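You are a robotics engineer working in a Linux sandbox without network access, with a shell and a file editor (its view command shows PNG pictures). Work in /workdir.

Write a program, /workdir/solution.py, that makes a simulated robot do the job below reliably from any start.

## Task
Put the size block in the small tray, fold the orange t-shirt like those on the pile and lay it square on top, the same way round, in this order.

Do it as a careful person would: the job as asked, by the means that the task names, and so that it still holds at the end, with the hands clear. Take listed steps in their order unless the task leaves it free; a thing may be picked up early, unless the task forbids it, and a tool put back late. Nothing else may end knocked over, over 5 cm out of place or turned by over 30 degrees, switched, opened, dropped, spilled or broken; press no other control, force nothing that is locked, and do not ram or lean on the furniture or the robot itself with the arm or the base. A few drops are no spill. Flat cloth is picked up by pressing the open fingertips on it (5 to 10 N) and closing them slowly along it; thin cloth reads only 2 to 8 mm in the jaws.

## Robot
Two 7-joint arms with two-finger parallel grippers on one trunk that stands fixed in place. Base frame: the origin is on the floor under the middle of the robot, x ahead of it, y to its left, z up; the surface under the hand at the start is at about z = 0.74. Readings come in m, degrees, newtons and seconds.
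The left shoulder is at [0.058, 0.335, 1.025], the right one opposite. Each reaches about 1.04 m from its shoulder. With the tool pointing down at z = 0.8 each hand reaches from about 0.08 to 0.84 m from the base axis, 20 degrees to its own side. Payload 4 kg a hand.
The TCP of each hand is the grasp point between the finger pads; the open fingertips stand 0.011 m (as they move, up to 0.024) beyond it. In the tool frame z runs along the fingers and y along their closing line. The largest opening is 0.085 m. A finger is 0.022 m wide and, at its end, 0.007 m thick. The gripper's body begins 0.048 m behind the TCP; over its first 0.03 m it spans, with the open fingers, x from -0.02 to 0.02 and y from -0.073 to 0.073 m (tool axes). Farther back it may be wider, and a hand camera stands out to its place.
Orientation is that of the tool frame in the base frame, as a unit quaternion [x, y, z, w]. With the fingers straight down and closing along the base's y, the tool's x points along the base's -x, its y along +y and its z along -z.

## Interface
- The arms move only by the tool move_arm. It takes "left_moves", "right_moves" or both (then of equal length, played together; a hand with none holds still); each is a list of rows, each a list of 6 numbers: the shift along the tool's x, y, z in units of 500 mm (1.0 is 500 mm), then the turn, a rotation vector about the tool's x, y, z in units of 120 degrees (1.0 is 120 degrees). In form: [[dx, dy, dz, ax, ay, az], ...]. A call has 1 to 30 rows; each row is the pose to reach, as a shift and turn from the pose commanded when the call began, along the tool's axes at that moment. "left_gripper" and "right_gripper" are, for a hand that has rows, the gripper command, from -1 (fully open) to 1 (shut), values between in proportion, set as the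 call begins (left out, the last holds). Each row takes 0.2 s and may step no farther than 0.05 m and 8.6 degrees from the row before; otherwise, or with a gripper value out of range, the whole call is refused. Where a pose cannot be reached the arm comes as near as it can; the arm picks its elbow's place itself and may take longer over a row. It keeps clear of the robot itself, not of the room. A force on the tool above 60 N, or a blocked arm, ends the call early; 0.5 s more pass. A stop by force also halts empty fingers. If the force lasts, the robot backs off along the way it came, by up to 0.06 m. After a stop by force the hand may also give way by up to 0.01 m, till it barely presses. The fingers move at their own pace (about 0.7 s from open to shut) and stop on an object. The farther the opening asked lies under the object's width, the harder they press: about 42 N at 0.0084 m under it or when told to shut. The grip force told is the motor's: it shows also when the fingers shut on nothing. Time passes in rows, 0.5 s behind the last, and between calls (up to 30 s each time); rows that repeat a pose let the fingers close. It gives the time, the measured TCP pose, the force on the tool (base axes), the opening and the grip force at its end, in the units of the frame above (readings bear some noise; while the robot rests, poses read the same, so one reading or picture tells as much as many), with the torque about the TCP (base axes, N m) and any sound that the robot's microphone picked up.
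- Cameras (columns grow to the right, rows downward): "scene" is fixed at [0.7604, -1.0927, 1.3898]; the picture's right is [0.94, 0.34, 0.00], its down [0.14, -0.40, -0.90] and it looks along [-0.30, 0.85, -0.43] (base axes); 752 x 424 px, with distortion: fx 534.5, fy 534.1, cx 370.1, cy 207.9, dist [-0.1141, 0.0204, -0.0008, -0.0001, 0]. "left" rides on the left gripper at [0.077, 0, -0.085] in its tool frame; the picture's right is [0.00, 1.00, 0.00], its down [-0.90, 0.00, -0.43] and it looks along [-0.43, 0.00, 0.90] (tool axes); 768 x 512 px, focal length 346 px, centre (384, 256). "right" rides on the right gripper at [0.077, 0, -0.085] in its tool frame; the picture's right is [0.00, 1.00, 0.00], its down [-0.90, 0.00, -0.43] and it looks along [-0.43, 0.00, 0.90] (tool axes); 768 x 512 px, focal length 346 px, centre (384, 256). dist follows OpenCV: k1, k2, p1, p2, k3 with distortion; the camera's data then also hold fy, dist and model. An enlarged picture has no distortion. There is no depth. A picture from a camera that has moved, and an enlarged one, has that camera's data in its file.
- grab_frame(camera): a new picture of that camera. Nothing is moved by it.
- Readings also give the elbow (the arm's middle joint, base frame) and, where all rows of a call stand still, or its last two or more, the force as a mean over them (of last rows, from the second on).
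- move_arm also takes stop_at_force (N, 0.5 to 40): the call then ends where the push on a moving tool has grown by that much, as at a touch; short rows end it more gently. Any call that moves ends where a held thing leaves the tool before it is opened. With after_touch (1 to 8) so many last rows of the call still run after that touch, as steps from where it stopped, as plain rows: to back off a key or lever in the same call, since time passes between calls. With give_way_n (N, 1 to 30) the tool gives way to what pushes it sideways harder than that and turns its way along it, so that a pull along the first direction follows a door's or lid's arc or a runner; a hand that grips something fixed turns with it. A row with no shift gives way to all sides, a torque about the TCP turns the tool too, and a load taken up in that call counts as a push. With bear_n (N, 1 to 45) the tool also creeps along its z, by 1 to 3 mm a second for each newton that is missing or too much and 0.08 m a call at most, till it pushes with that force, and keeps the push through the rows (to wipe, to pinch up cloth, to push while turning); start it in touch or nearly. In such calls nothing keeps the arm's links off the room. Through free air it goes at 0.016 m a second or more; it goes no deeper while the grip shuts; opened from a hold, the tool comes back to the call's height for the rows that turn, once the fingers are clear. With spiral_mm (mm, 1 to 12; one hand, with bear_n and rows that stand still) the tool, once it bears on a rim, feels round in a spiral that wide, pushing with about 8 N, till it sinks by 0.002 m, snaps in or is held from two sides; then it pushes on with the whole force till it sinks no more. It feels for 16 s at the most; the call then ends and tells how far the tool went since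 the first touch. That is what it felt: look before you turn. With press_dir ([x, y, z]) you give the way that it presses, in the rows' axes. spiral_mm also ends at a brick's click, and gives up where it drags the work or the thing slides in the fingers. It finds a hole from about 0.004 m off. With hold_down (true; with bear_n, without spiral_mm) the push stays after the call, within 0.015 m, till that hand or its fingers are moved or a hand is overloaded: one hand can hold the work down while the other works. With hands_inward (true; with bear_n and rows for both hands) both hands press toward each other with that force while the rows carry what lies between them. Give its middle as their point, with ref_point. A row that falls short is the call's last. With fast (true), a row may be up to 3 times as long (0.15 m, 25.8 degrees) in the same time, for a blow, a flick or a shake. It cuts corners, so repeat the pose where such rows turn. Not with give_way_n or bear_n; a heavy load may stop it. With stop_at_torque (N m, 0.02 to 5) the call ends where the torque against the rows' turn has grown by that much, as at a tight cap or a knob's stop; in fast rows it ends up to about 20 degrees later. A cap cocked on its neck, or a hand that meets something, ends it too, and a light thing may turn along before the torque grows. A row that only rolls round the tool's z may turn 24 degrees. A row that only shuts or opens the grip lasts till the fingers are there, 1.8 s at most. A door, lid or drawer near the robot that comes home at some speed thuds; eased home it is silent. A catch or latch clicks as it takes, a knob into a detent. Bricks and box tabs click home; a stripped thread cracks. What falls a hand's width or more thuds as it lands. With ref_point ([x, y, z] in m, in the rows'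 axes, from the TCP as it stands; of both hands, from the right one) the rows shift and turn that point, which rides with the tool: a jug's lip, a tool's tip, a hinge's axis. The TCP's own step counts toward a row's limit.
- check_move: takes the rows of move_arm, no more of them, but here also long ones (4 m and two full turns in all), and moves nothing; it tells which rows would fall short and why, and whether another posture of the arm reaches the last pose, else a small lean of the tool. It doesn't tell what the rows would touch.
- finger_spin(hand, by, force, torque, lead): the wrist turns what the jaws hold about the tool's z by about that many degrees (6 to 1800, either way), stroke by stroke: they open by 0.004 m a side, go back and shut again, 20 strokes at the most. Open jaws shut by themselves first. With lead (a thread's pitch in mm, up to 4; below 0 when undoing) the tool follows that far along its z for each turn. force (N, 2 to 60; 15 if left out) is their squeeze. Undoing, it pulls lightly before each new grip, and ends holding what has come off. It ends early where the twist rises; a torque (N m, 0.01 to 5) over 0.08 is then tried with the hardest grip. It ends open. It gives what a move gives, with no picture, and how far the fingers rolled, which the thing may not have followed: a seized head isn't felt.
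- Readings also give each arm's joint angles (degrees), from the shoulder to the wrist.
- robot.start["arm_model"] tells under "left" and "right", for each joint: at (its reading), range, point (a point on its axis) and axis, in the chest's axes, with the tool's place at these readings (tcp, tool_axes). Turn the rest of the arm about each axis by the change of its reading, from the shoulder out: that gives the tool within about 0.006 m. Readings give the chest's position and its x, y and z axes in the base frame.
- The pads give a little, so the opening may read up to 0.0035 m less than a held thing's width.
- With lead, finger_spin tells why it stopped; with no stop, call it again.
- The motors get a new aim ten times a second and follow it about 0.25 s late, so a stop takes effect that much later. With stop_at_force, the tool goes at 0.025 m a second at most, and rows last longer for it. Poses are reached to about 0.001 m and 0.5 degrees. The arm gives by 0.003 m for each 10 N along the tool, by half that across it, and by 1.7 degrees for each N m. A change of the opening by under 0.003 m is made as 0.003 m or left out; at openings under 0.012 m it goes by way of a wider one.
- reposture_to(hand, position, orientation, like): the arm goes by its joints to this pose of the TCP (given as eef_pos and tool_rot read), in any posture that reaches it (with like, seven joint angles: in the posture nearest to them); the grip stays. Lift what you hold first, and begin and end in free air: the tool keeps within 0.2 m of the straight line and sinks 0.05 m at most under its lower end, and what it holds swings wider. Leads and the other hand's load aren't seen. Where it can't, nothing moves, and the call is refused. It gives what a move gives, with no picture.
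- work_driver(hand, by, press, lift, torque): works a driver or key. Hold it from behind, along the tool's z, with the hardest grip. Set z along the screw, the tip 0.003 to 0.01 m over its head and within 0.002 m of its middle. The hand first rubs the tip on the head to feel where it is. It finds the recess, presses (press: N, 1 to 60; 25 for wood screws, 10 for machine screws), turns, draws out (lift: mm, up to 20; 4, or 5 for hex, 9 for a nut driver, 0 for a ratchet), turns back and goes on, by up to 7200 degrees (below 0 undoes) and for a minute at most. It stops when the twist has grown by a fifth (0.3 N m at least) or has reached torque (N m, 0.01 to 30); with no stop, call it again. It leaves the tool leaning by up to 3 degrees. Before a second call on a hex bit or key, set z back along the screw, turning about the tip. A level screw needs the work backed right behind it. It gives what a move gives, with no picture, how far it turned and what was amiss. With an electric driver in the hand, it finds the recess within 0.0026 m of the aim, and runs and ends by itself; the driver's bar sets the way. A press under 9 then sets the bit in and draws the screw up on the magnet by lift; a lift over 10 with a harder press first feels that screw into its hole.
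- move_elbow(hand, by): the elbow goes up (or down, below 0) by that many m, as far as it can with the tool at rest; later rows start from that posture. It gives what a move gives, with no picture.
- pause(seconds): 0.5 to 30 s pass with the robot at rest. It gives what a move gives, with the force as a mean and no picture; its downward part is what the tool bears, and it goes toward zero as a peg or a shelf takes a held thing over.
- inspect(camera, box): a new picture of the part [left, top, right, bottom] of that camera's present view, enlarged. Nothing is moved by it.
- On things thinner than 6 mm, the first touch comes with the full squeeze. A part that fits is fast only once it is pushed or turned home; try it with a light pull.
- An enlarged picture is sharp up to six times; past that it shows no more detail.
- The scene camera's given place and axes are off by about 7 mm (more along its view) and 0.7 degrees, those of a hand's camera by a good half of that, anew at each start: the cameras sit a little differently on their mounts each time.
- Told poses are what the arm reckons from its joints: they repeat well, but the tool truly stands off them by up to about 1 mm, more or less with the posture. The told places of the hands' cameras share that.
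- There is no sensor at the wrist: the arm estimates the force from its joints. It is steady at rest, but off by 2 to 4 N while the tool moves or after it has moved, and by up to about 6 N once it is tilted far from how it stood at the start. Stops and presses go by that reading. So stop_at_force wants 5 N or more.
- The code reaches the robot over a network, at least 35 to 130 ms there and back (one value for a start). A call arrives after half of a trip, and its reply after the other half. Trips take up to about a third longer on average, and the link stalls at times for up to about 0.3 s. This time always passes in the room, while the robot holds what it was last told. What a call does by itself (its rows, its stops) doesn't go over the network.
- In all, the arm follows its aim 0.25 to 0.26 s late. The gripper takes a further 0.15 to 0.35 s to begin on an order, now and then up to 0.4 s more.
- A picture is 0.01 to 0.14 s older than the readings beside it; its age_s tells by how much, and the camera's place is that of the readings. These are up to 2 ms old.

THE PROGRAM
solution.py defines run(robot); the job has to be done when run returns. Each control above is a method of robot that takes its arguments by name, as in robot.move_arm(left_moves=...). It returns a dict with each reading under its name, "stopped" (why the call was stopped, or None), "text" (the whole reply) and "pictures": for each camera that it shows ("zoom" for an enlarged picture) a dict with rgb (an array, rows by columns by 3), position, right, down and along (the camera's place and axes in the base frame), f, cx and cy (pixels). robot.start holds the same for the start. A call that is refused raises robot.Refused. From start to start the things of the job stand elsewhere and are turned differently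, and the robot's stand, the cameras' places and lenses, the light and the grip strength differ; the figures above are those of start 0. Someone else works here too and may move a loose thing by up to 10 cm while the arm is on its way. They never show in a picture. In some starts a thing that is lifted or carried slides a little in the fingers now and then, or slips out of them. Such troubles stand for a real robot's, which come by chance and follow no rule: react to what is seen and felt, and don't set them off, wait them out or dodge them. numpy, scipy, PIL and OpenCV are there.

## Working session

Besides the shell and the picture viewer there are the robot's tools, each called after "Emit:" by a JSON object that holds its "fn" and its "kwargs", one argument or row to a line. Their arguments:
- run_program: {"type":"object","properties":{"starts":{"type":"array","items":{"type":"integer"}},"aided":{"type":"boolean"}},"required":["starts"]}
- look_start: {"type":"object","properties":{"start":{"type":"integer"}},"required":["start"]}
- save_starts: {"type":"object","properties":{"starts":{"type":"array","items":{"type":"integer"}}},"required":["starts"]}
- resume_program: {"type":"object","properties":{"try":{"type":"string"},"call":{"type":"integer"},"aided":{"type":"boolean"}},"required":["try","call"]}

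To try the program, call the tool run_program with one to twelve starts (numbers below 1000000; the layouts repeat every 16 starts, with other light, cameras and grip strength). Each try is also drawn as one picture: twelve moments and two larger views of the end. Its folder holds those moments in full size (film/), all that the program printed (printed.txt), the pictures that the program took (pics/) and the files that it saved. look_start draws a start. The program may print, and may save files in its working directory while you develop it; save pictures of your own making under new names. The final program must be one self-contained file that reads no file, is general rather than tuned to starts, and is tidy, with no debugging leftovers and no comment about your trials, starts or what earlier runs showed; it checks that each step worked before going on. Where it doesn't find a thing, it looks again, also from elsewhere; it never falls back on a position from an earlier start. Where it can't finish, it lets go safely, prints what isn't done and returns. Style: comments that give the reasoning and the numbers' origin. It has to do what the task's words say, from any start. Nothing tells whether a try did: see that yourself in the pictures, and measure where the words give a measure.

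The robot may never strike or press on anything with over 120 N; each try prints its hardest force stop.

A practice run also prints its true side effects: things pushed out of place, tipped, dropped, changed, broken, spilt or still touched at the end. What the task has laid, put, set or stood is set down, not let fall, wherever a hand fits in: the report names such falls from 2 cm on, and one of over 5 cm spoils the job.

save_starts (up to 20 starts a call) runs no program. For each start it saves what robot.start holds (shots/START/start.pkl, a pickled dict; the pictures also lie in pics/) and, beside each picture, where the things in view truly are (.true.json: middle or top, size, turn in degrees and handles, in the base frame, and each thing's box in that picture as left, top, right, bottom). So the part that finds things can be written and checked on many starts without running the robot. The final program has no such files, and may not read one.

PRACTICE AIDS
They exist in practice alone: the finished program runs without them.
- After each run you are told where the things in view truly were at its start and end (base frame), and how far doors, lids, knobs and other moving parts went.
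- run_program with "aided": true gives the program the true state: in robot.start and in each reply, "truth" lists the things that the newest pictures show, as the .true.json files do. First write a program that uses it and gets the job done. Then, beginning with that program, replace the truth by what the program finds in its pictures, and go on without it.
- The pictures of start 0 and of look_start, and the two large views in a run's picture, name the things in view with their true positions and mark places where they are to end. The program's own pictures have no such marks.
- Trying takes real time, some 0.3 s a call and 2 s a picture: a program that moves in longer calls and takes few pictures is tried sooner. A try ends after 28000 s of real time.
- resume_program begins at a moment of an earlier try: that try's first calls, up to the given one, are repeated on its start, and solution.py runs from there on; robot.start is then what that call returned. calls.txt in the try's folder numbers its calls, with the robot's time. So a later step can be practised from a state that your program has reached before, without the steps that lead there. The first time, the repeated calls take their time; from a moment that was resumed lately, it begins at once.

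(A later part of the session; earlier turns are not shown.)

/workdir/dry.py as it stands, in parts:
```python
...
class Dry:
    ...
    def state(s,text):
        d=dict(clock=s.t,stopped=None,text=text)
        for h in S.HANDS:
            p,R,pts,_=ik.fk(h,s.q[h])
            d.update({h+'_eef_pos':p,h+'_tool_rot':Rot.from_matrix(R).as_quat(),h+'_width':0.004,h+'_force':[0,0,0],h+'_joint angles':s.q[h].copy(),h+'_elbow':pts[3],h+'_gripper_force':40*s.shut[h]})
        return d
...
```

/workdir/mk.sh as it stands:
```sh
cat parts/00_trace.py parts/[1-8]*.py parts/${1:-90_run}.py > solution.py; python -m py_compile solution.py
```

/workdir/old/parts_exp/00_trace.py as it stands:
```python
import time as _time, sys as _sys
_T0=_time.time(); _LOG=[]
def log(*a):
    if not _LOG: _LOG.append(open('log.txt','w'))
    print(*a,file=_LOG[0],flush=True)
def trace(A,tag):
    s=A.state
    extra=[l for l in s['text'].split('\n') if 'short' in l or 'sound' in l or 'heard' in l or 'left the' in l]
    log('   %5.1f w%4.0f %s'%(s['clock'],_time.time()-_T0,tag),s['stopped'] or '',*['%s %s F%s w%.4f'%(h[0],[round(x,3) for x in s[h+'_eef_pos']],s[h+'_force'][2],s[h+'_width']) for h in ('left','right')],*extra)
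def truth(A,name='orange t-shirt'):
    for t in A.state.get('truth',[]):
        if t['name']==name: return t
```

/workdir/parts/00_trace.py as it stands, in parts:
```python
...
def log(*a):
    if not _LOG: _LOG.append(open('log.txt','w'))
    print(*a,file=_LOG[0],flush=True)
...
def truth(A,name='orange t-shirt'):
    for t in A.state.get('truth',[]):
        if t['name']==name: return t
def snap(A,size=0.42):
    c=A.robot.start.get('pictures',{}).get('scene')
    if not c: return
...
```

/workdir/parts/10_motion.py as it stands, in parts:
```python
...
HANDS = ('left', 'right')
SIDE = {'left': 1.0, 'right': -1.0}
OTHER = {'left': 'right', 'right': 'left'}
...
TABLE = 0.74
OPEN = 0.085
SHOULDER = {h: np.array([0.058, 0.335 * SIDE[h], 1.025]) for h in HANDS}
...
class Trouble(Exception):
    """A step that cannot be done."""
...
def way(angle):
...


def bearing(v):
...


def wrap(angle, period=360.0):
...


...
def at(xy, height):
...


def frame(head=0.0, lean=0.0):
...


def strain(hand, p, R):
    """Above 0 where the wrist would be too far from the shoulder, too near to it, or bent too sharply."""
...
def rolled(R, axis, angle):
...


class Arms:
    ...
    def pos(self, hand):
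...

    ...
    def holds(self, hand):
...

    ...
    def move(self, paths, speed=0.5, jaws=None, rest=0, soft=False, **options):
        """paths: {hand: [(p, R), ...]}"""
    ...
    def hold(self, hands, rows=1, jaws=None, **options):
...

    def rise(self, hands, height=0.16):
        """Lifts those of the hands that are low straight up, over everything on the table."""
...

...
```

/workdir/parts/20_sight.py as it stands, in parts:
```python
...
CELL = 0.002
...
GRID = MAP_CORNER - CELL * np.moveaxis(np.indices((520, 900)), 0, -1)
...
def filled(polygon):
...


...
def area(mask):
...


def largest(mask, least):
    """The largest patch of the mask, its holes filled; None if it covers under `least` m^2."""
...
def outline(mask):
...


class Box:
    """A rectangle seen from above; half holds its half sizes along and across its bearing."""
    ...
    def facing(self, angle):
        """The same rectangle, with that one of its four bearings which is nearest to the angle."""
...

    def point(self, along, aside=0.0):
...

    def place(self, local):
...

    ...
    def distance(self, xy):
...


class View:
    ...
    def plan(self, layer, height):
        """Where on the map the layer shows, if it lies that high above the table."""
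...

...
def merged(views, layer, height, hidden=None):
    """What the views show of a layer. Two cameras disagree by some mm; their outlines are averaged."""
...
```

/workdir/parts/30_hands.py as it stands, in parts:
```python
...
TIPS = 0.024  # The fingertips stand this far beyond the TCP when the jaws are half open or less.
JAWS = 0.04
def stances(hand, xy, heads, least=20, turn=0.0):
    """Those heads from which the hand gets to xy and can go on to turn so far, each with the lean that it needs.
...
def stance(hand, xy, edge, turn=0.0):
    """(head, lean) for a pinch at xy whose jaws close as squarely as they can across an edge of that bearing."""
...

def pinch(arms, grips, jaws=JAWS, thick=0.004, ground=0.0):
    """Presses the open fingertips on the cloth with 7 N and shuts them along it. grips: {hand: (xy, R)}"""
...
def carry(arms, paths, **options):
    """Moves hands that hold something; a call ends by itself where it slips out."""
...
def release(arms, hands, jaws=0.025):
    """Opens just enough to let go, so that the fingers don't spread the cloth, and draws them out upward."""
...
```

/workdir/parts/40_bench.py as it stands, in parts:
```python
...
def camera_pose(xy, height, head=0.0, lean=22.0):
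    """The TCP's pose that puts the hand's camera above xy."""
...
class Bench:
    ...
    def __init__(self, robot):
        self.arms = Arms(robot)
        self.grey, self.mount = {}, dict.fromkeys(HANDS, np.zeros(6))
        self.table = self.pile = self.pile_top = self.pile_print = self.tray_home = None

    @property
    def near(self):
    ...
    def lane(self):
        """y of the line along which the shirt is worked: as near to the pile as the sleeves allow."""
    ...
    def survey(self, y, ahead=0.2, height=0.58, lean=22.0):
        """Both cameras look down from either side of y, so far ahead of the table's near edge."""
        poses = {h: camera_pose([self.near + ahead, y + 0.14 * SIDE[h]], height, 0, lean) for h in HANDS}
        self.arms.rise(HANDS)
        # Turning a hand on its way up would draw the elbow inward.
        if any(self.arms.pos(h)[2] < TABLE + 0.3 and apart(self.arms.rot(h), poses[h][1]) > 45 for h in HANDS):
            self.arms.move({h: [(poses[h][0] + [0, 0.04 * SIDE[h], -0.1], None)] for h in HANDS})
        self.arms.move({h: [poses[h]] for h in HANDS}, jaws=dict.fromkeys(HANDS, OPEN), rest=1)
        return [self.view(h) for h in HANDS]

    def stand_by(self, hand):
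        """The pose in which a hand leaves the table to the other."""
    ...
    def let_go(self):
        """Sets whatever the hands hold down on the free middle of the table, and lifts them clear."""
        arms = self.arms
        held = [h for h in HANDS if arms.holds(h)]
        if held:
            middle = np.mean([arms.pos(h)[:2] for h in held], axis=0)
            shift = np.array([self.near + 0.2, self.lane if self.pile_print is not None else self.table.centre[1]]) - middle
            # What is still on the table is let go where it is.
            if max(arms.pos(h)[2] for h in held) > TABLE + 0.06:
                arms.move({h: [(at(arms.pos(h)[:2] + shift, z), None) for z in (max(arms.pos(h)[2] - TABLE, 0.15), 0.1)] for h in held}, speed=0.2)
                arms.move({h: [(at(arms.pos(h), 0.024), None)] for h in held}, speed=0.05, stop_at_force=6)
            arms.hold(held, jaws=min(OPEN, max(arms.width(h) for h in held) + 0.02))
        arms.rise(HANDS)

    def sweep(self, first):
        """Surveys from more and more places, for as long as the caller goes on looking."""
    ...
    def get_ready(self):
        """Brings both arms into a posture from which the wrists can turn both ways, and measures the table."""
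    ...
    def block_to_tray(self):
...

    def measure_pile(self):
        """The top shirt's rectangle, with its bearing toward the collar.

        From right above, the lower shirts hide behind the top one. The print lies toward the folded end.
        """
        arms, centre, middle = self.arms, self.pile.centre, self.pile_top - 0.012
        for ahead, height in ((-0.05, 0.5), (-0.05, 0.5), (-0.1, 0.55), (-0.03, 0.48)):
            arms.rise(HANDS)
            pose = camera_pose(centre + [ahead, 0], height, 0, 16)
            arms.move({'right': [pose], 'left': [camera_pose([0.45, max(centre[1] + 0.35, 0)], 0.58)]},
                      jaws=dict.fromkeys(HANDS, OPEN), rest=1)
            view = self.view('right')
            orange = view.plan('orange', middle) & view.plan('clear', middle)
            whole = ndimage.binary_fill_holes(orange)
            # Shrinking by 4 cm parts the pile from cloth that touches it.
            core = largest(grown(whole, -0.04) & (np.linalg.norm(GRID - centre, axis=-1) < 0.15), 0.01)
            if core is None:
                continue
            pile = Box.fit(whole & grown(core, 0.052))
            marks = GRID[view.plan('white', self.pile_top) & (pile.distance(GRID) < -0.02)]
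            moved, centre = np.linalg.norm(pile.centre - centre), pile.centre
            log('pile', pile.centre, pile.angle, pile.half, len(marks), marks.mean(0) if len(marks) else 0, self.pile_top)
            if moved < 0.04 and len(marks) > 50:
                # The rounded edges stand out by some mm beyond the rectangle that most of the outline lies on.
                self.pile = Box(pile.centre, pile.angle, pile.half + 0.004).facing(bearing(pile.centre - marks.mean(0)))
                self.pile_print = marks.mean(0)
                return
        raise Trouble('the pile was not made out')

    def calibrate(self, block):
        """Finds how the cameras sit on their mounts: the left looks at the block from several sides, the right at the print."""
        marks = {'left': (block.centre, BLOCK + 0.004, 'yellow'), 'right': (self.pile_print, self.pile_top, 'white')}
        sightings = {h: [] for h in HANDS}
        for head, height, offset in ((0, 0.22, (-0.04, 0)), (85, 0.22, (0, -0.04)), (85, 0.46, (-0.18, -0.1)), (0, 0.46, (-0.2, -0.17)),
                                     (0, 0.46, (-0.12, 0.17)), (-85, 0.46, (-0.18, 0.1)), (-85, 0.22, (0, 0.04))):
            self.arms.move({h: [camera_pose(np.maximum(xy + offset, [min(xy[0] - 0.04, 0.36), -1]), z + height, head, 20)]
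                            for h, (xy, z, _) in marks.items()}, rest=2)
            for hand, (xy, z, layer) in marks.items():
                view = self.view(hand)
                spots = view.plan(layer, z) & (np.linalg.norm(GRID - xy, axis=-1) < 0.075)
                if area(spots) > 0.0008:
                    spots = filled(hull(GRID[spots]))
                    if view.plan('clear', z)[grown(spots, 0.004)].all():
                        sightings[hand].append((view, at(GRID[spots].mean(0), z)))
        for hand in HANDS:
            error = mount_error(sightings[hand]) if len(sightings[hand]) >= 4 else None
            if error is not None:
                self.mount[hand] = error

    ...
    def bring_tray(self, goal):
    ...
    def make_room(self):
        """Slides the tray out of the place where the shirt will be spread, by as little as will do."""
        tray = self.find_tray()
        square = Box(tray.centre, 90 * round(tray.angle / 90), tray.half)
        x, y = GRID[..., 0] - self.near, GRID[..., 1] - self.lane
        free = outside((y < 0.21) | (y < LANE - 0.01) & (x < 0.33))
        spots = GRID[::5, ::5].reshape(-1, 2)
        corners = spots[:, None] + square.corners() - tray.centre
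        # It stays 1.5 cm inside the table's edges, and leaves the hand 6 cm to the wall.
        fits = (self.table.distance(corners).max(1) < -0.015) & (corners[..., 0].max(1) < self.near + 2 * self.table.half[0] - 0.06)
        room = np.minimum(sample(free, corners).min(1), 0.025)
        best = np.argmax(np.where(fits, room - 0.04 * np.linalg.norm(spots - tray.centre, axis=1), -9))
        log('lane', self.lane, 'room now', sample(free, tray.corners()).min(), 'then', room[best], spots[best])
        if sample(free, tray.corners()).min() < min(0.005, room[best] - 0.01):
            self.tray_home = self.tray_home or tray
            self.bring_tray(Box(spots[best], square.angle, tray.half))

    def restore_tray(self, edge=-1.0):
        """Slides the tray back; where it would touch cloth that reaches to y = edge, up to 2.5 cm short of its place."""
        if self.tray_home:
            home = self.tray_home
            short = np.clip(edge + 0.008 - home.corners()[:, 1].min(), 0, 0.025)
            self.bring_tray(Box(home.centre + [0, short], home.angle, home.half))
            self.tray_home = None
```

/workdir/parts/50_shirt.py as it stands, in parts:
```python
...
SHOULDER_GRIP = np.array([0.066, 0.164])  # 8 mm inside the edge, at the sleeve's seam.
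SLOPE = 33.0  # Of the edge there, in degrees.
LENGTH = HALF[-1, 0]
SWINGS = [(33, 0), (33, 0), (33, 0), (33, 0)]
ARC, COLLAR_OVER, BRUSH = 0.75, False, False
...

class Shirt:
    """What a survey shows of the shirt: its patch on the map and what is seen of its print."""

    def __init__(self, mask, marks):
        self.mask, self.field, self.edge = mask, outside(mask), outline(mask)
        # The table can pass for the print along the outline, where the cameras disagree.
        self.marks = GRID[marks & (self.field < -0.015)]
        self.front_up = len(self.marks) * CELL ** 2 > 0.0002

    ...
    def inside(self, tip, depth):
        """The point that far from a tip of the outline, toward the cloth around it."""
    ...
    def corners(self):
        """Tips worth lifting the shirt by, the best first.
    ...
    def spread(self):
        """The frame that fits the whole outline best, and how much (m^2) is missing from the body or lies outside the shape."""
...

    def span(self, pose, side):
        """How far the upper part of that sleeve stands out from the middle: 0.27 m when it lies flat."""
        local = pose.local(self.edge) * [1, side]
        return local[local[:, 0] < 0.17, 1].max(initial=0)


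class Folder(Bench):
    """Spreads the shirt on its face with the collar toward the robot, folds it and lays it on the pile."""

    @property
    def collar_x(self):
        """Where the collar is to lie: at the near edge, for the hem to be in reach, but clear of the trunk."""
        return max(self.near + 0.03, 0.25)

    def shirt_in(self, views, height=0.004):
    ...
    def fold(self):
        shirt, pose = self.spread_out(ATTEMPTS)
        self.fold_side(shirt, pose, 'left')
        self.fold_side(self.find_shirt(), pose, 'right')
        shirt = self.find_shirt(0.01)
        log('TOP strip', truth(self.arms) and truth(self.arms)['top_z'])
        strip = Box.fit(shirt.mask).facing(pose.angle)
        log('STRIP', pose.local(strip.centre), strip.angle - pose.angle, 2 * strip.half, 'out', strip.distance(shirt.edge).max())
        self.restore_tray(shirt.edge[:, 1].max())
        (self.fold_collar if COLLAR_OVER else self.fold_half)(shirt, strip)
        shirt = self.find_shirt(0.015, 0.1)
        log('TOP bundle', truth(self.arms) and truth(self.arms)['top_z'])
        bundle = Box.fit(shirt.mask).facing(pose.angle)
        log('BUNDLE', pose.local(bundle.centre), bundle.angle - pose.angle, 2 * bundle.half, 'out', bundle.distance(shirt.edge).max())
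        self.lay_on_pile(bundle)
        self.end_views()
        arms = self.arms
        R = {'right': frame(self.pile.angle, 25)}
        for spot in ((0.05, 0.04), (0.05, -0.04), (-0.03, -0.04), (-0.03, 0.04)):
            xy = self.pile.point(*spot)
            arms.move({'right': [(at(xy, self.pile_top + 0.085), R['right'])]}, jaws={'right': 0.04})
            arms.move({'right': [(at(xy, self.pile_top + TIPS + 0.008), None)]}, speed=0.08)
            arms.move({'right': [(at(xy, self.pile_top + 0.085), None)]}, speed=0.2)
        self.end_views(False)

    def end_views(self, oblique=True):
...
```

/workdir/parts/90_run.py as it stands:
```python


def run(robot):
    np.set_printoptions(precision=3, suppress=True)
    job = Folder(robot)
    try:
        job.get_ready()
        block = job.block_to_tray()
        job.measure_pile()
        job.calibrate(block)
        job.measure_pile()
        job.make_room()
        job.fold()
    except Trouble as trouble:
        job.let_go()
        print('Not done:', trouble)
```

```bash
cd /workdir && cp -r parts old/parts_025 && python - <<'E'
import re
s=open('parts/50_shirt.py').read()
head=s[:s.index('class Folder(Bench):')]
head=head[:head.index('SWINGS =')]+'\n\n'+head[head.index('class Shirt:'):]
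head=head.replace("len(self.marks) * CELL ** 2 > 0.0002","len(self.marks) * CELL ** 2 > 0.0001")
head=head[:head.index('    def span(self')].rstrip()+'\n\n\n'
body='''def holding(box, spots, height, leans, least=0):
    """Poses of both hands, side by side with their jaws closing along the box, whose fingertips are at its spots.

    They roll forward about the line between them as far as the reach needs, by `least` degrees or more.
    """
    def poses(roll):
        frames = {h: rolled(frame(box.angle - 90 * SIDE[h], leans[h]), -box.axes[1], roll) for h in HANDS}
        return {h: (at(box.place(spots[h]), height) - 0.02 * R[:, 2], R) for h, R in frames.items()}

    return min(map(poses, np.arange(least, 91, 3)), key=lambda pair: max(0, *(strain(h, *pair[h]) for h in HANDS)))


def through(pairs):
    """The paths of both hands through pairs of poses."""
    return {h: [pair[h] for pair in pairs] for h in HANDS}


class Folder(Bench):
    """Spreads the shirt on its face with the collar toward the robot, folds it and lays it on the pile."""

    @property
    def collar_x(self):
        """Where the collar is to lie: at the near edge, for the hem to be in reach, but clear of the trunk."""
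        return max(self.near + 0.03, 0.25)

    def shirt_in(self, views, height=0.004):
        mask = merged(views, 'orange', height, hidden=(self.pile.corners(0.012), self.pile_top))
        mask = largest(mask & filled(self.table.corners(0.03)), 0.012)
        return None if mask is None else Shirt(mask, np.any([v.plan('white', height) & v.plan('clear', height) for v in views], axis=0))

    def find_shirt(self, height=0.004, ahead=0.2):
        for views in itertools.chain([self.survey(self.lane, ahead)], self.sweep(0.2)):
            shirt = self.shirt_in(views, height)
            if shirt:
                return shirt
        raise Trouble('the shirt was not found')

    def grasp_tip(self, shirt, skip):
        """The left hand pinches the best tip that it can reach, after skipping so many."""
        tips = [(tip, shirt.inside(tip, 0.02)) for tip in shirt.corners()]
        tips = [(tip, xy) for tip, xy in tips if any(stances('left', xy, np.arange(0, 360, 15)))]
        if not tips:
            raise Trouble('the shirt is out of reach')
        tip, xy = tips[skip % len(tips)]
        R = frame(*stance('left', xy, bearing(xy - tip) + 90))
        log('tip', tip, skip)
        self.arms.move({'right': [self.stand_by('right')], 'left': [(at(xy, 0.22), R)]})
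        pinch(self.arms, {'left': (xy, R)})

    def lay_by_trail(self):
        """Lets the shirt hang from the left hand and draws it out on the table; the right takes the tip that trails.

        That tip hung lowest: it is a sleeve or a corner of the hem. Held by two such corners and drawn over
        the table, the shirt lies folded just once, along the line between them.
        """
        arms = self.arms
        x, R = max(self.near + 0.2, 0.46), frame(-90, 20)
        # The longest line across the shirt measures 0.56 m. Flatter than 45 degrees, the way down doesn't pile it up.
        carry(arms, {'left': [(at(arms.pos('left'), 0.25), None), (at([x, self.lane - 0.2], 0.6), R)]}, speed=0.3, soft=True, rest=3)
        carry(arms, {'left': [(at([x, self.lane + 0.33], 0.16), R)]}, speed=0.25)
        arms.move({'right': [camera_pose([x - 0.08, self.lane - 0.12], 0.45)]}, jaws={'right': OPEN}, rest=1)
        shirt = self.shirt_in([self.view('right')])
        if not shirt:
            raise Trouble('the trailing tip was not seen')
        tip = shirt.tip([0, -1])
        xy = shirt.inside(tip, 0.018)
        grips = {'left': (-90, 20), 'right': stance('right', xy, 90)}
        log('TRAIL', tip, truth(arms) and truth(arms)['own_corners'])
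        pinch(arms, {'right': (xy, frame(*grips['right']))})
        self.lay(grips, np.linalg.norm(arms.pos('left') - arms.pos('right')), 0.38, taut=True)

    def lay(self, grips, span, hang, goal=90, beyond=0.06, twists=(0, 0), taut=False):
        """Lifts the shirt, held by both hands with those (head, lean), till it hangs free, and draws it onto the table.

        span: between the hands; hang: of the cloth below them; beyond: how far it will reach past them;
        goal: bearing from the right hand to the left, 90 to draw it toward the robot, 0 or 180 to draw it sideways;
        twists: inward turn of each hand while the shirt hangs, and when it comes down; taut: feel for the span.
        """
        arms = self.arms
        start, gap = (arms.pos('left') + arms.pos('right'))[:2] / 2, arms.pos('left') - arms.pos('right')
        line, half = 90 + wrap(bearing(gap) - 90), span / 2
        if goal == 90:
            end, away = np.array([self.collar_x + beyond, self.lane]), way(0)
            # The hands stay 7 cm from the wall.
            run = min(hang + 0.05, self.near + 2 * self.table.half[0] - 0.07 - end[0])
        else:
            # The far hand is highest on its own side.
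            away, run = way(90 if goal == 0 else -90), hang + 0.05
            end = np.array([self.collar_x + 0.22, self.lane]) - (0.24 - beyond) * away
        # Cameras that face each other need a lean to stay apart; the others would lean the wrists together.
        leans = {h: np.clip(lean, 15, 45) * (abs(wrap(head - line - 90 - 90 * SIDE[h])) < 90) for h, (head, lean) in grips.items()}
        hanging, lying = twists

        def both(*stops):
            """stops: (middle between the hands, height, share of the turn, twist)"""
            return {h: [(at(middle + SIDE[h] * half * way(line + share * (goal - line)), height),
                         frame(head + share * (goal - line - SIDE[h] * twist), lean + share * (leans[h] - lean)))
                        for middle, height, share, twist in stops] for h, (head, lean) in grips.items()}

        def rising(*shares):
            return [(start + s * (end + 0.28 * away - start), 0.2 + s * (hang - 0.14), s, hanging) for s in shares]

        top = end + run * away, hang + 0.055, 1, hanging
        lift = start, max(0.11, *(arms.pos(h)[2] - TABLE for h in HANDS)), 0, hanging
        if taut:
            carry(arms, both(lift, *rising(0.5, 1)), speed=0.3, soft=True)
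            half += 0.06
            arms.move(both(*rising(1)), speed=0.05, stop_at_force=5)
            half = np.linalg.norm(arms.pos('left') - arms.pos('right')) / 2 - 0.012
            log('  taut', span, 2 * half, arms.state['left_force'], arms.state['right_force'])
            carry(arms, both(*rising(1), top), speed=0.25, soft=True, rest=1)
        else:
            carry(arms, both(lift, *rising(0.25, 0.5, 0.75, 1), top), speed=0.3, soft=True, rest=2)
        # Down at 45 degrees, the cloth is laid as fast as it is drawn.
        carry(arms, both((end + 0.3 * away, 0.3, 1, hanging), (end + 0.18 * away, 0.18, 1, lying),
                         (end + 0.025 * away, 0.033, 1, lying), (end, 0.028, 1, lying)), speed=0.2)
        release(arms, HANDS)

    def lay_by_shoulders(self, shoulders, front_up):
        """Lifts the shirt by its shoulders and draws it onto the table, on its face and with the collar toward the robot.

        Where that would cross the arms, it is given a quarter turn first, and the hands change shoulders next time.
        """
        # The side of the shirt that goes to the left hand, and the bearing of the line from the right hand to the left.
        mirror = -1 if front_up else 1
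        line, goal = 90 + wrap(bearing(shoulders[mirror] - shoulders[-mirror]) - 90), 90
        if abs(line - 90) > 105:
            mirror, line = -mirror, 90 + wrap(line + 90)
            goal = 0 if line < 90 else 180
        points = {h: shoulders[mirror * SIDE[h]] for h in HANDS}
        # Turning the hands swings the sleeves toward the side that will lie uppermost, so that they don't get under it.
        twists = np.array([10, 50]) * (1 if goal == 90 else -1) - mirror * SLOPE
        grips = {h: stance(h, points[h], line - SIDE[h] * mirror * SLOPE, turn=goal - line - SIDE[h] * twists[1]) for h in HANDS}
        log('shoulders', points, line, goal, grips, twists)
        pinch(self.arms, {h: (points[h], frame(*grips[h])) for h in HANDS})
        span = min(2 * SHOULDER_GRIP[1], np.linalg.norm(points['left'] - points['right']) + 0.01) - 0.006
        self.lay(grips, span, LENGTH - SHOULDER_GRIP[0], goal, SHOULDER_GRIP[0], twists)

    def spread_out(self, lays=14):
        """Works the shirt until it lies flat on its face in the lane. Returns it and its frame."""
        size, stuck, by_shoulders = 0.0, 0, 0
        for count in range(lays + 1):
            shirt = self.find_shirt()
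            pose, amiss = shirt.spread()
            wing, misfit, side = shirt.wing()
            stuck, size = (stuck + 1) * (abs(area(shirt.mask) - size) < 0.004), area(shirt.mask)
            log('SHIRT area %.3f front %d wing %.4f amiss %.4f' % (size, len(shirt.marks), misfit, amiss), 'pose', pose.centre, round(pose.angle, 1), 'truth', truth(self.arms) and truth(self.arms)['own_corners'])
            placed = abs(pose.angle) < 12 and np.abs(pose.centre - [self.collar_x, self.lane]).max() < 0.055
            # 20 cm^2 is a corner of 6 cm turned over. The first look finds a heap, or a lie that has just failed.
            if count and placed and amiss < 0.002 and not shirt.front_up:
                return shirt, pose
            # A sleeve that lies free fits within 4 mm, and other outlines are off by more.
            shoulders = shirt.shoulders(pose) if amiss < 0.012 else shirt.shoulders(wing, [side]) if misfit < 0.004 else None
            # A fold that is pinched with the shoulder stays in, however often the shirt is laid that way.
            by_shoulders = by_shoulders + (1 if placed else 0.5) if shoulders and by_shoulders < 2.5 else 0
            try:
                if by_shoulders and count < lays:
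                    self.lay_by_shoulders(shoulders, shirt.front_up)
                elif count < lays:
                    self.grasp_tip(shirt, stuck)
                    self.lay_by_trail()
            except Trouble as trouble:
                log('trouble', trouble)
                self.let_go()
        raise Trouble('the shirt could not be spread out')

    def fold_side(self, shirt, pose, hand):
        """Folds the side next to that hand onto the back: it takes the hem's corner, the other hand the sleeve.

        Returns the shirt as it then lies.
        """
        arms, other, side = self.arms, OTHER[hand], SIDE[hand]
        local = pose.local(shirt.edge) * [1, side]
        down, out = pose.axes[0], side * pose.axes[1]
        # This finds the end of the sleeve's upper edge, or where that curls away: from there to the neck there is no slack.
        tip = shirt.tip(out - 0.7 * down, local[:, 0] < 0.16)
        corner = shirt.tip(out + down, local[:, 0] > 0.35)
        points = {hand: corner - 0.02 * down - 0.008 * out, other: tip + 0.01 * down - 0.012 * out}
        # The hand that reaches across comes in at a slant. The fold mirrors that slant, so the hand turns with it.
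        grips = {hand: stance(hand, points[hand], pose.angle),
                 other: next(stances(other, points[other], pose.angle + side * np.array([20, 30, 40, 10]), least=35), None)}
        if not grips[other]:
            raise Trouble('the sleeve is out of reach')
        turns = {hand: 0.0, other: np.clip(-2 * (grips[other][0] - pose.angle), -45, 45)}
        log('side', hand, 'tip', pose.local(tip), 'corner', pose.local(corner), grips, turns)
        arms.move({hand: [(at(points[hand], 0.2), frame(*grips[hand]))]})
        pinch(arms, {h: (points[h], frame(*grips[h])) for h in HANDS})
        # The shirt is made 1 cm narrower than the pile: its folds open a little while it hangs.
        crease, paths = self.pile.half[1] - 0.004, {h: [] for h in HANDS}
        for share, h in itertools.product(np.linspace(0, 1, 7)[1:], HANDS):
            radius, angle = (points[h] - pose.centre) @ out - crease, np.pi * share
            lean = grips[h][1] + (share * (15 - grips[h][1]) if h == other else 0)
            # The arc is flattened, so that it never lifts the fold itself.
            paths[h].append((at(points[h] - radius * (1 - np.cos(angle)) * out, TIPS + 0.75 * radius * np.sin(angle) + 0.012 * share),
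                             frame(grips[h][0] + share * turns[h], lean)))
        carry(arms, paths, speed=0.2)
        release(arms, HANDS)
        arms.move({other: [(at([pose.centre[0] + 0.15, self.lane - 0.14 * side], 0.3), frame(0, 20))]})
        shirt = self.find_shirt(0.007)
        edge = ((shirt.edge - pose.centre) @ out).max()
        log('CREASE', hand, edge - crease)
        if abs(edge - crease) > 0.025:
            raise Trouble('a side of the shirt did not fold as aimed')
        return shirt

    def fold_collar(self, shirt, angle):
        """Carries the shoulders over to the hem, which turns the front up. The shirt's sides are folded in."""
        arms, strip = self.arms, Box.fit(shirt.mask).facing(angle)
        local, half = strip.local(shirt.edge), strip.half[1] - 0.025
        hem = local[np.abs(local[:, 1]) < 0.04, 0].max()
        spots = {h: np.array([local[np.abs(local[:, 1] - SIDE[h] * half) < 0.01, 0].min() + 0.012, SIDE[h] * half]) for h in HANDS}
        # The lean keeps the cameras apart, which face each other.
        leans = {h: next(stances(h, strip.place(spots[h]), [strip.angle - 90 * SIDE[h]], least=25), (0, 25))[1] for h in HANDS}
        log('STRIP', strip.centre, strip.angle, 2 * strip.half, 'out', strip.distance(shirt.edge).max(), hem, spots, leans)
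        pinch(arms, {h: (p[:2], R) for h, (p, R) in holding(strip, spots, 0.004, leans).items()}, jaws=0.05, thick=0.008)
        # The front is to be as long as the pile, which leaves the hem 3 cm short of the collar.
        fold, pairs = (spots['left'][0] + spots['right'][0]) / 4 + (hem + 0.005) / 2, []
        for share in np.linspace(0, 1, 9)[1:]:
            moved = {h: (fold - (fold - along) * np.cos(np.pi * share), aside) for h, (along, aside) in spots.items()}
            height = 0.004 + 0.65 * (hem - fold) * np.sin(np.pi * share) + 0.026 * share
            # The roll keeps the grippers off the wall.
            pairs.append(holding(strip, moved, height, {h: leans[h] + share * (25 - leans[h]) for h in HANDS}, 15 * share))
        carry(arms, through(pairs), speed=0.2)
        release(arms, HANDS)

    def check_bundle(self, shirt, angle):
        """The rectangle around the folded shirt, with its bearing toward the collar, if it is neat."""
        fit = Box.fit(shirt.mask).facing(angle)
        local = fit.local(shirt.edge)
        low, high = local.min(0), local.max(0)
        log('BUNDLE', fit.centre, fit.angle, 'fit', 2 * fit.half, 'extent', high - low, 'out', low + fit.half, high - fit.half, 'fill %.3f' % (area(shirt.mask) / np.prod(high - low)), 'print', len(shirt.marks), len(shirt.marks) and fit.local(shirt.marks.mean(0)) - [low[0], 0], 'truth', truth(self.arms))
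        # The limits are a little tighter than those of a neat fold: 2.5 cm in size, 1.5 cm sticking out.
        if np.abs(high - low - 2 * self.pile.half).max() > 0.028 or max(high[1], -low[1]) > fit.half[1] + 0.016:
            raise Trouble('the folded shirt has not the size of the pile')
        # The print lies on the middle line, like the collar; 35 of its 44 cm^2 have to show.
        if len(shirt.marks) * CELL ** 2 < 0.0035 or abs(fit.local(shirt.marks.mean(0))[1]) > 0.016:
            raise Trouble('the front of the shirt is not in the middle')
        return Box(fit.point((low[0] + high[0]) / 2), fit.angle, [(high[0] - low[0]) / 2, fit.half[1]])

    def lay_on_pile(self, bundle):
        """Lifts the folded shirt by its fold, sets its collar end on the pile's and draws it down over the pile."""
        arms, pile, top = self.arms, self.pile, self.pile_top
        fold, hang = 0.012 - bundle.half[0], 2 * bundle.half[0]

        def both(*stops):
            """stops: (Box, place along it, height). The left hand leans far, since it has to reach across to the pile."""
            return through([holding(box, {h: (along, (bundle.half[1] - 0.03) * SIDE[h]) for h in HANDS}, height, {'left': 45, 'right': 10})
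                            for box, along, height in stops])

        pinch(arms, {h: (p[:2], R) for h, [(p, R)] in both((bundle, fold, 0.004)).items()}, jaws=0.055, thick=0.012)
        clear, collar = top + hang + 0.03, pile.half[0] - 0.006
        carry(arms, both((bundle, fold + 0.04, 0.1), (bundle, fold + 0.13, 0.22), (bundle, fold + 0.13, clear)), speed=0.2)
        carry(arms, both((pile, 0.0, clear), (pile, collar, clear)), speed=0.2, soft=True, rest=2)
        snap(arms)
        # The fold ends 2 cm beyond the fingers, at the pile's edge.
        carry(arms, both((pile, collar, top + hang - 0.012), (pile, collar - 0.06, top + hang - 0.06), (pile, 0.0, top + 0.115),
                         (pile, 0.038 - pile.half[0], top + 0.035), (pile, 0.02 - pile.half[0], top + 0.025)), speed=0.15)
        release(arms, HANDS, 0.04)

    def pat_down(self):
        """Pats the shirt on the pile with the open fingers, where the sleeves bulge and the pinches have left tufts."""
        arms, top = self.arms, self.pile_top
        arms.rise(HANDS, top + 0.15)
        arms.move({'left': [self.stand_by('left')]})
        R = frame(self.pile.angle, 20)
        arms.move({'right': [(at(self.pile.point(-0.1), top + 0.1), R)]}, jaws={'right': OPEN})
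        for along in (-0.1, -0.05, 0.0, 0.035, 0.07):
            # Pressed, the layers are 12 mm thick; wide open, the leaning fingers end 14 mm under the TCP.
            arms.move({'right': [(at(self.pile.point(along), top + z), R) for z in (0.06, 0.026)]}, speed=0.1)
            arms.move({'right': [(at(self.pile.point(along), top + 0.06), R)]}, speed=0.2)

    def lies_square(self, mark):
        """Whether, from above, nothing stands out from the pile and the print lies on its middle line, near `mark` along it."""
        pile, view = self.pile, self.look_down(self.pile.centre - [0.05, 0], 0.5)
        # The shirt's edges stand 12 mm above the pile, its top 22 mm.
        mask = largest(view.plan('orange', self.pile_top + 0.012) & view.plan('clear', self.pile_top + 0.012), 0.01)
        marks = GRID[view.plan('white', self.pile_top + 0.022) & (pile.distance(GRID) < -0.01)]
        if mask is None or len(marks) * CELL ** 2 < 0.0035:
            return False
        log('END', len(marks), pile.local(marks.mean(0)) - [mark, 0], pile.local(outline(mask)).min(0) + pile.half, pile.local(outline(mask)).max(0) - pile.half, truth(self.arms))
        return pile.distance(outline(mask)).max() < 0.022 and np.abs(pile.local(marks.mean(0)) - [mark, 0]).max() < 0.02

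    def take_off_pile(self):
        """Brings the shirt back to the table, unless it lies there."""
        if not self.shirt_in(self.survey(self.lane)):
            xy = self.pile.point(-0.07, 0.07)
            R = frame(*stance('left', xy, bearing(xy - SHOULDER['left'][:2])))
            self.arms.move({'right': [self.stand_by('right')]})
            pinch(self.arms, {'left': (xy, R)}, thick=0.02, ground=self.pile_top)
            carry(self.arms, {'left': [(at(xy, 0.45), R)]}, speed=0.2)
            self.let_go()
        self.measure_pile()

    def fold(self):
        """Spreads and folds the shirt. Returns its rectangle, and how far along that its print lies."""
        self.make_room()
        shirt, pose = self.spread_out()
        for hand in HANDS:
            shirt = self.fold_side(shirt, pose, hand)
        # The tray is back in its place, and the block is in it, before the last fold is made.
        self.restore_tray(shirt.edge)
        self.block_to_tray()
        self.fold_collar(self.find_shirt(0.007), pose.angle)
        self.measure_pile()
        shirt = self.find_shirt(0.018, 0.3)
        bundle = self.check_bundle(shirt, pose.angle)
        return bundle, bundle.local(shirt.marks.mean(0))[0] + bundle.half[0] - self.pile.half[0]

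    def fold_onto_pile(self, rounds=4):
        """Folds the shirt and lays it on the pile; where a step fails, it begins again from the spreading."""
        lifted = False
        for left in reversed(range(rounds)):
            try:
                if lifted:
                    self.take_off_pile()
                    lifted = False
                bundle, mark = self.fold()
                lifted = True
                self.lay_on_pile(bundle)
                self.pat_down()
                if self.lies_square(mark):
                    return
                raise Trouble('the shirt does not lie square on the pile')
            except Trouble as trouble:
                log('trouble', trouble)
                if not left:
                    raise
                self.let_go()
'''
open('parts/50_shirt.py','w').write(head+body)

b=open('parts/40_bench.py').read()
b=b.replace("        self.table = self.pile = self.pile_top = self.pile_print = self.tray_home = None\n","        self.table = self.pile = self.pile_top = self.pile_print = self.tray_home = None\n        self.tray_aside = False\n")
b=b.replace("""        held = [h for h in HANDS if arms.holds(h)]
        if held:
""","""        held = [h for h in HANDS if arms.holds(h)]
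        if len(held) == 1:
            free = OTHER[held[0]]
            arms.hold([free], jaws=JAWS)
            arms.rise([free])
            arms.move({free: [self.stand_by(free)]})
        if held:
""")
b=b.replace("""    def measure_pile(self):""",'''    def look_down(self, xy, height):
        """The right camera's view from above xy, with the left hand out of its way."""
        self.arms.rise(HANDS)
        self.arms.move({'right': [camera_pose(xy, height, 0, 16)], 'left': [camera_pose([0.45, max(xy[1] + 0.35, 0)], 0.58)]},
                       jaws=dict.fromkeys(HANDS, OPEN), rest=1)
        return self.view('right')

    def measure_pile(self):''')
b=b.replace("""        arms, centre, middle = self.arms, self.pile.centre, self.pile_top - 0.012
""","""        centre, middle = self.pile.centre, self.pile_top - 0.012
""")
b=b.replace("""            arms.rise(HANDS)
            pose = camera_pose(centre + [ahead, 0], height, 0, 16)
            arms.move({'right': [pose], 'left': [camera_pose([0.45, max(centre[1] + 0.35, 0)], 0.58)]},
                      jaws=dict.fromkeys(HANDS, OPEN), rest=1)
            view = self.view('right')
""","""            view = self.look_down(centre + [ahead, 0], height)
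""")
b=b.replace("""    def calibrate(self, block):""",'''    def feel_pile(self):
        """Finds the pile's height by touching its middle."""
        arms, xy, R = self.arms, self.pile.centre, frame(0, 20)
        arms.move({'right': [(at(xy, 0.14), R)]}, jaws={'right': JAWS})
        arms.move({'right': [(at(xy, 0.04), R)]}, speed=0.05, stop_at_force=5)
        log('felt', self.pile_top, arms.pos('right')[2] - TABLE - TIPS)
        self.pile_top = arms.pos('right')[2] - TABLE - TIPS
        arms.rise(['right'], 0.25)

    def calibrate(self, block):''')
b=b.replace("            self.tray_home = self.tray_home or tray\n","            self.tray_home, self.tray_aside = self.tray_home or tray, True\n")
b=b[:b.index("    def restore_tray")]+'''    def restore_tray(self, cloth=None):
        """Slides the tray back, unless points of the cloth are in the way; it may stop 2.5 cm short of its place for them."""
        for short in (0.0, 0.012, 0.025):
            if self.tray_aside:
                goal = Box(self.tray_home.centre + [0, short], self.tray_home.angle, self.tray_home.half)
                if cloth is None or goal.distance(cloth).min() > 0.008:
                    self.bring_tray(goal)
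                    self.tray_aside = False
'''
open('parts/40_bench.py','w').write(b)

open('parts/90_run.py','w').write('''

def run(robot):
    np.set_printoptions(precision=3, suppress=True, linewidth=300)
    job = Folder(robot)
    undone = ['the block is not in the tray', 'the shirt is not folded neatly onto the pile']
    try:
        job.get_ready()
        block = job.block_to_tray()
        undone.pop(0)
        job.measure_pile()
        job.feel_pile()
        job.calibrate(block)
        job.measure_pile()
        job.fold_onto_pile()
        undone.pop(0)
    except Trouble as trouble:
        print('Stopped: %s.' % trouble)
    try:
        job.let_go()
        job.restore_tray()
        job.arms.rise(HANDS, 0.3)
    except Trouble as trouble:
        undone.append('the table is not tidied (%s)' % trouble)
    if undone:
        print('Not done: %s.' % '; '.join(undone))
    end_views(job)
''')
t=open('parts/00_trace.py').read()
if 'end_views' not in t:
    t+='''def end_views(job):
    if job.pile_print is None: return
    A=job.arms; A.move({'left':[job.stand_by('left')]})
    for aside in (0.06,-0.06,0): A.move({'right':[camera_pose(job.pile.centre+[-0.03,aside],0.45,0,20)]},jaws={'right':OPEN},rest=1); job.view('right')
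    for head in (-60,60): A.move({'right':[camera_pose(job.pile.centre-0.28*way(head),0.3,head,60)]},rest=1); job.view('right')
'''
    open('parts/00_trace.py','w').write(t)
E
grep -h '^mount' runs/025_start9[6-9]/log.txt | cut -c1-120; grep -h '^pile' runs/025_*/log.txt | awk '{print $NF}' | sort -u | cut -c1-7 | tr '\n' ' '; sed -n '/^    def let_go/,/^    def sweep/p' parts/40_bench.py
```

```text
mount [ 3.491 -2.009 -0.128] [0.232 0.046 0.028] [0.45  0.256 0.759] [0.319 0.073 0.269 0.075 0.25  0.078 0.3  ]
mount [-1.922  0.874  0.491] [-0.15  -0.146  0.078] [ 0.528 -0.364  0.796] [0.315 0.48  0.36  0.784 0.482 0.785 0.681]
mount [0.969 2.794 0.347] [ 0.198 -0.033  0.118] [0.509 0.412 0.754] [0.616 0.409 0.493 0.6   0.447 0.299 0.467]
mount [ 2.231 -3.514  0.018] [ 0.11  -0.281  0.359] [ 0.508 -0.301  0.791] [0.31  0.434 0.342 0.721 0.34  0.317 0.46 ]
mount [ 14.     -3.199 -46.996] [-0.822 -1.045 -0.167] [0.332 0.295 0.797] [ 1.737 16.698  4.265  1.903  1.56   2.833  4
mount [-1.11   2.448  0.012] [-0.158 -0.043 -0.089] [ 0.417 -0.313  0.787] [0.433 0.581 0.437 0.186 0.33  0.069 0.417]
mount [-0.834 -0.551 -0.08 ] [ 0.181  0.098 -0.168] [0.445 0.114 0.761] [0.227 0.159 0.178 0.075 0.352 0.114 0.352]
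mount [-0.487 -3.292 -2.178] [-0.077 -0.006 -0.288] [ 0.477 -0.568  0.795] [0.358 0.286 0.394 0.333 0.192 0.279 0.37 ]
0.0586 0.05879 0.05889 0.05930 0.05979 0.05999 0.06020 0.06030 0.06140 0.06240     def let_go(self):
        """Sets whatever the hands hold down on the free middle of the table, and lifts them clear."""
        arms = self.arms
        held = [h for h in HANDS if arms.holds(h)]
        if len(held) == 1:
            free = OTHER[held[0]]
            arms.hold([free], jaws=JAWS)
            arms.rise([free])
            arms.move({free: [self.stand_by(free)]})
        if held:
            middle = np.mean([arms.pos(h)[:2] for h in held], axis=0)
            shift = np.array([self.near + 0.2, self.lane if self.pile_print is not None else self.table.centre[1]]) - middle
            # What is still on the table is let go where it is.
            if max(arms.pos(h)[2] for h in held) > TABLE + 0.06:
                arms.move({h: [(at(arms.pos(h)[:2] + shift, z), None) for z in (max(arms.pos(h)[2] - TABLE, 0.15), 0.1)] for h in held}, speed=0.2)
                arms.move({h: [(at(arms.pos(h), 0.024), None)] for h in held}, speed=0.05, stop_at_force=6)
            arms.hold(held, jaws=min(OPEN, max(arms.width(h) for h in held) + 0.02))
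        arms.rise(HANDS)

    def sweep(self, first):
```

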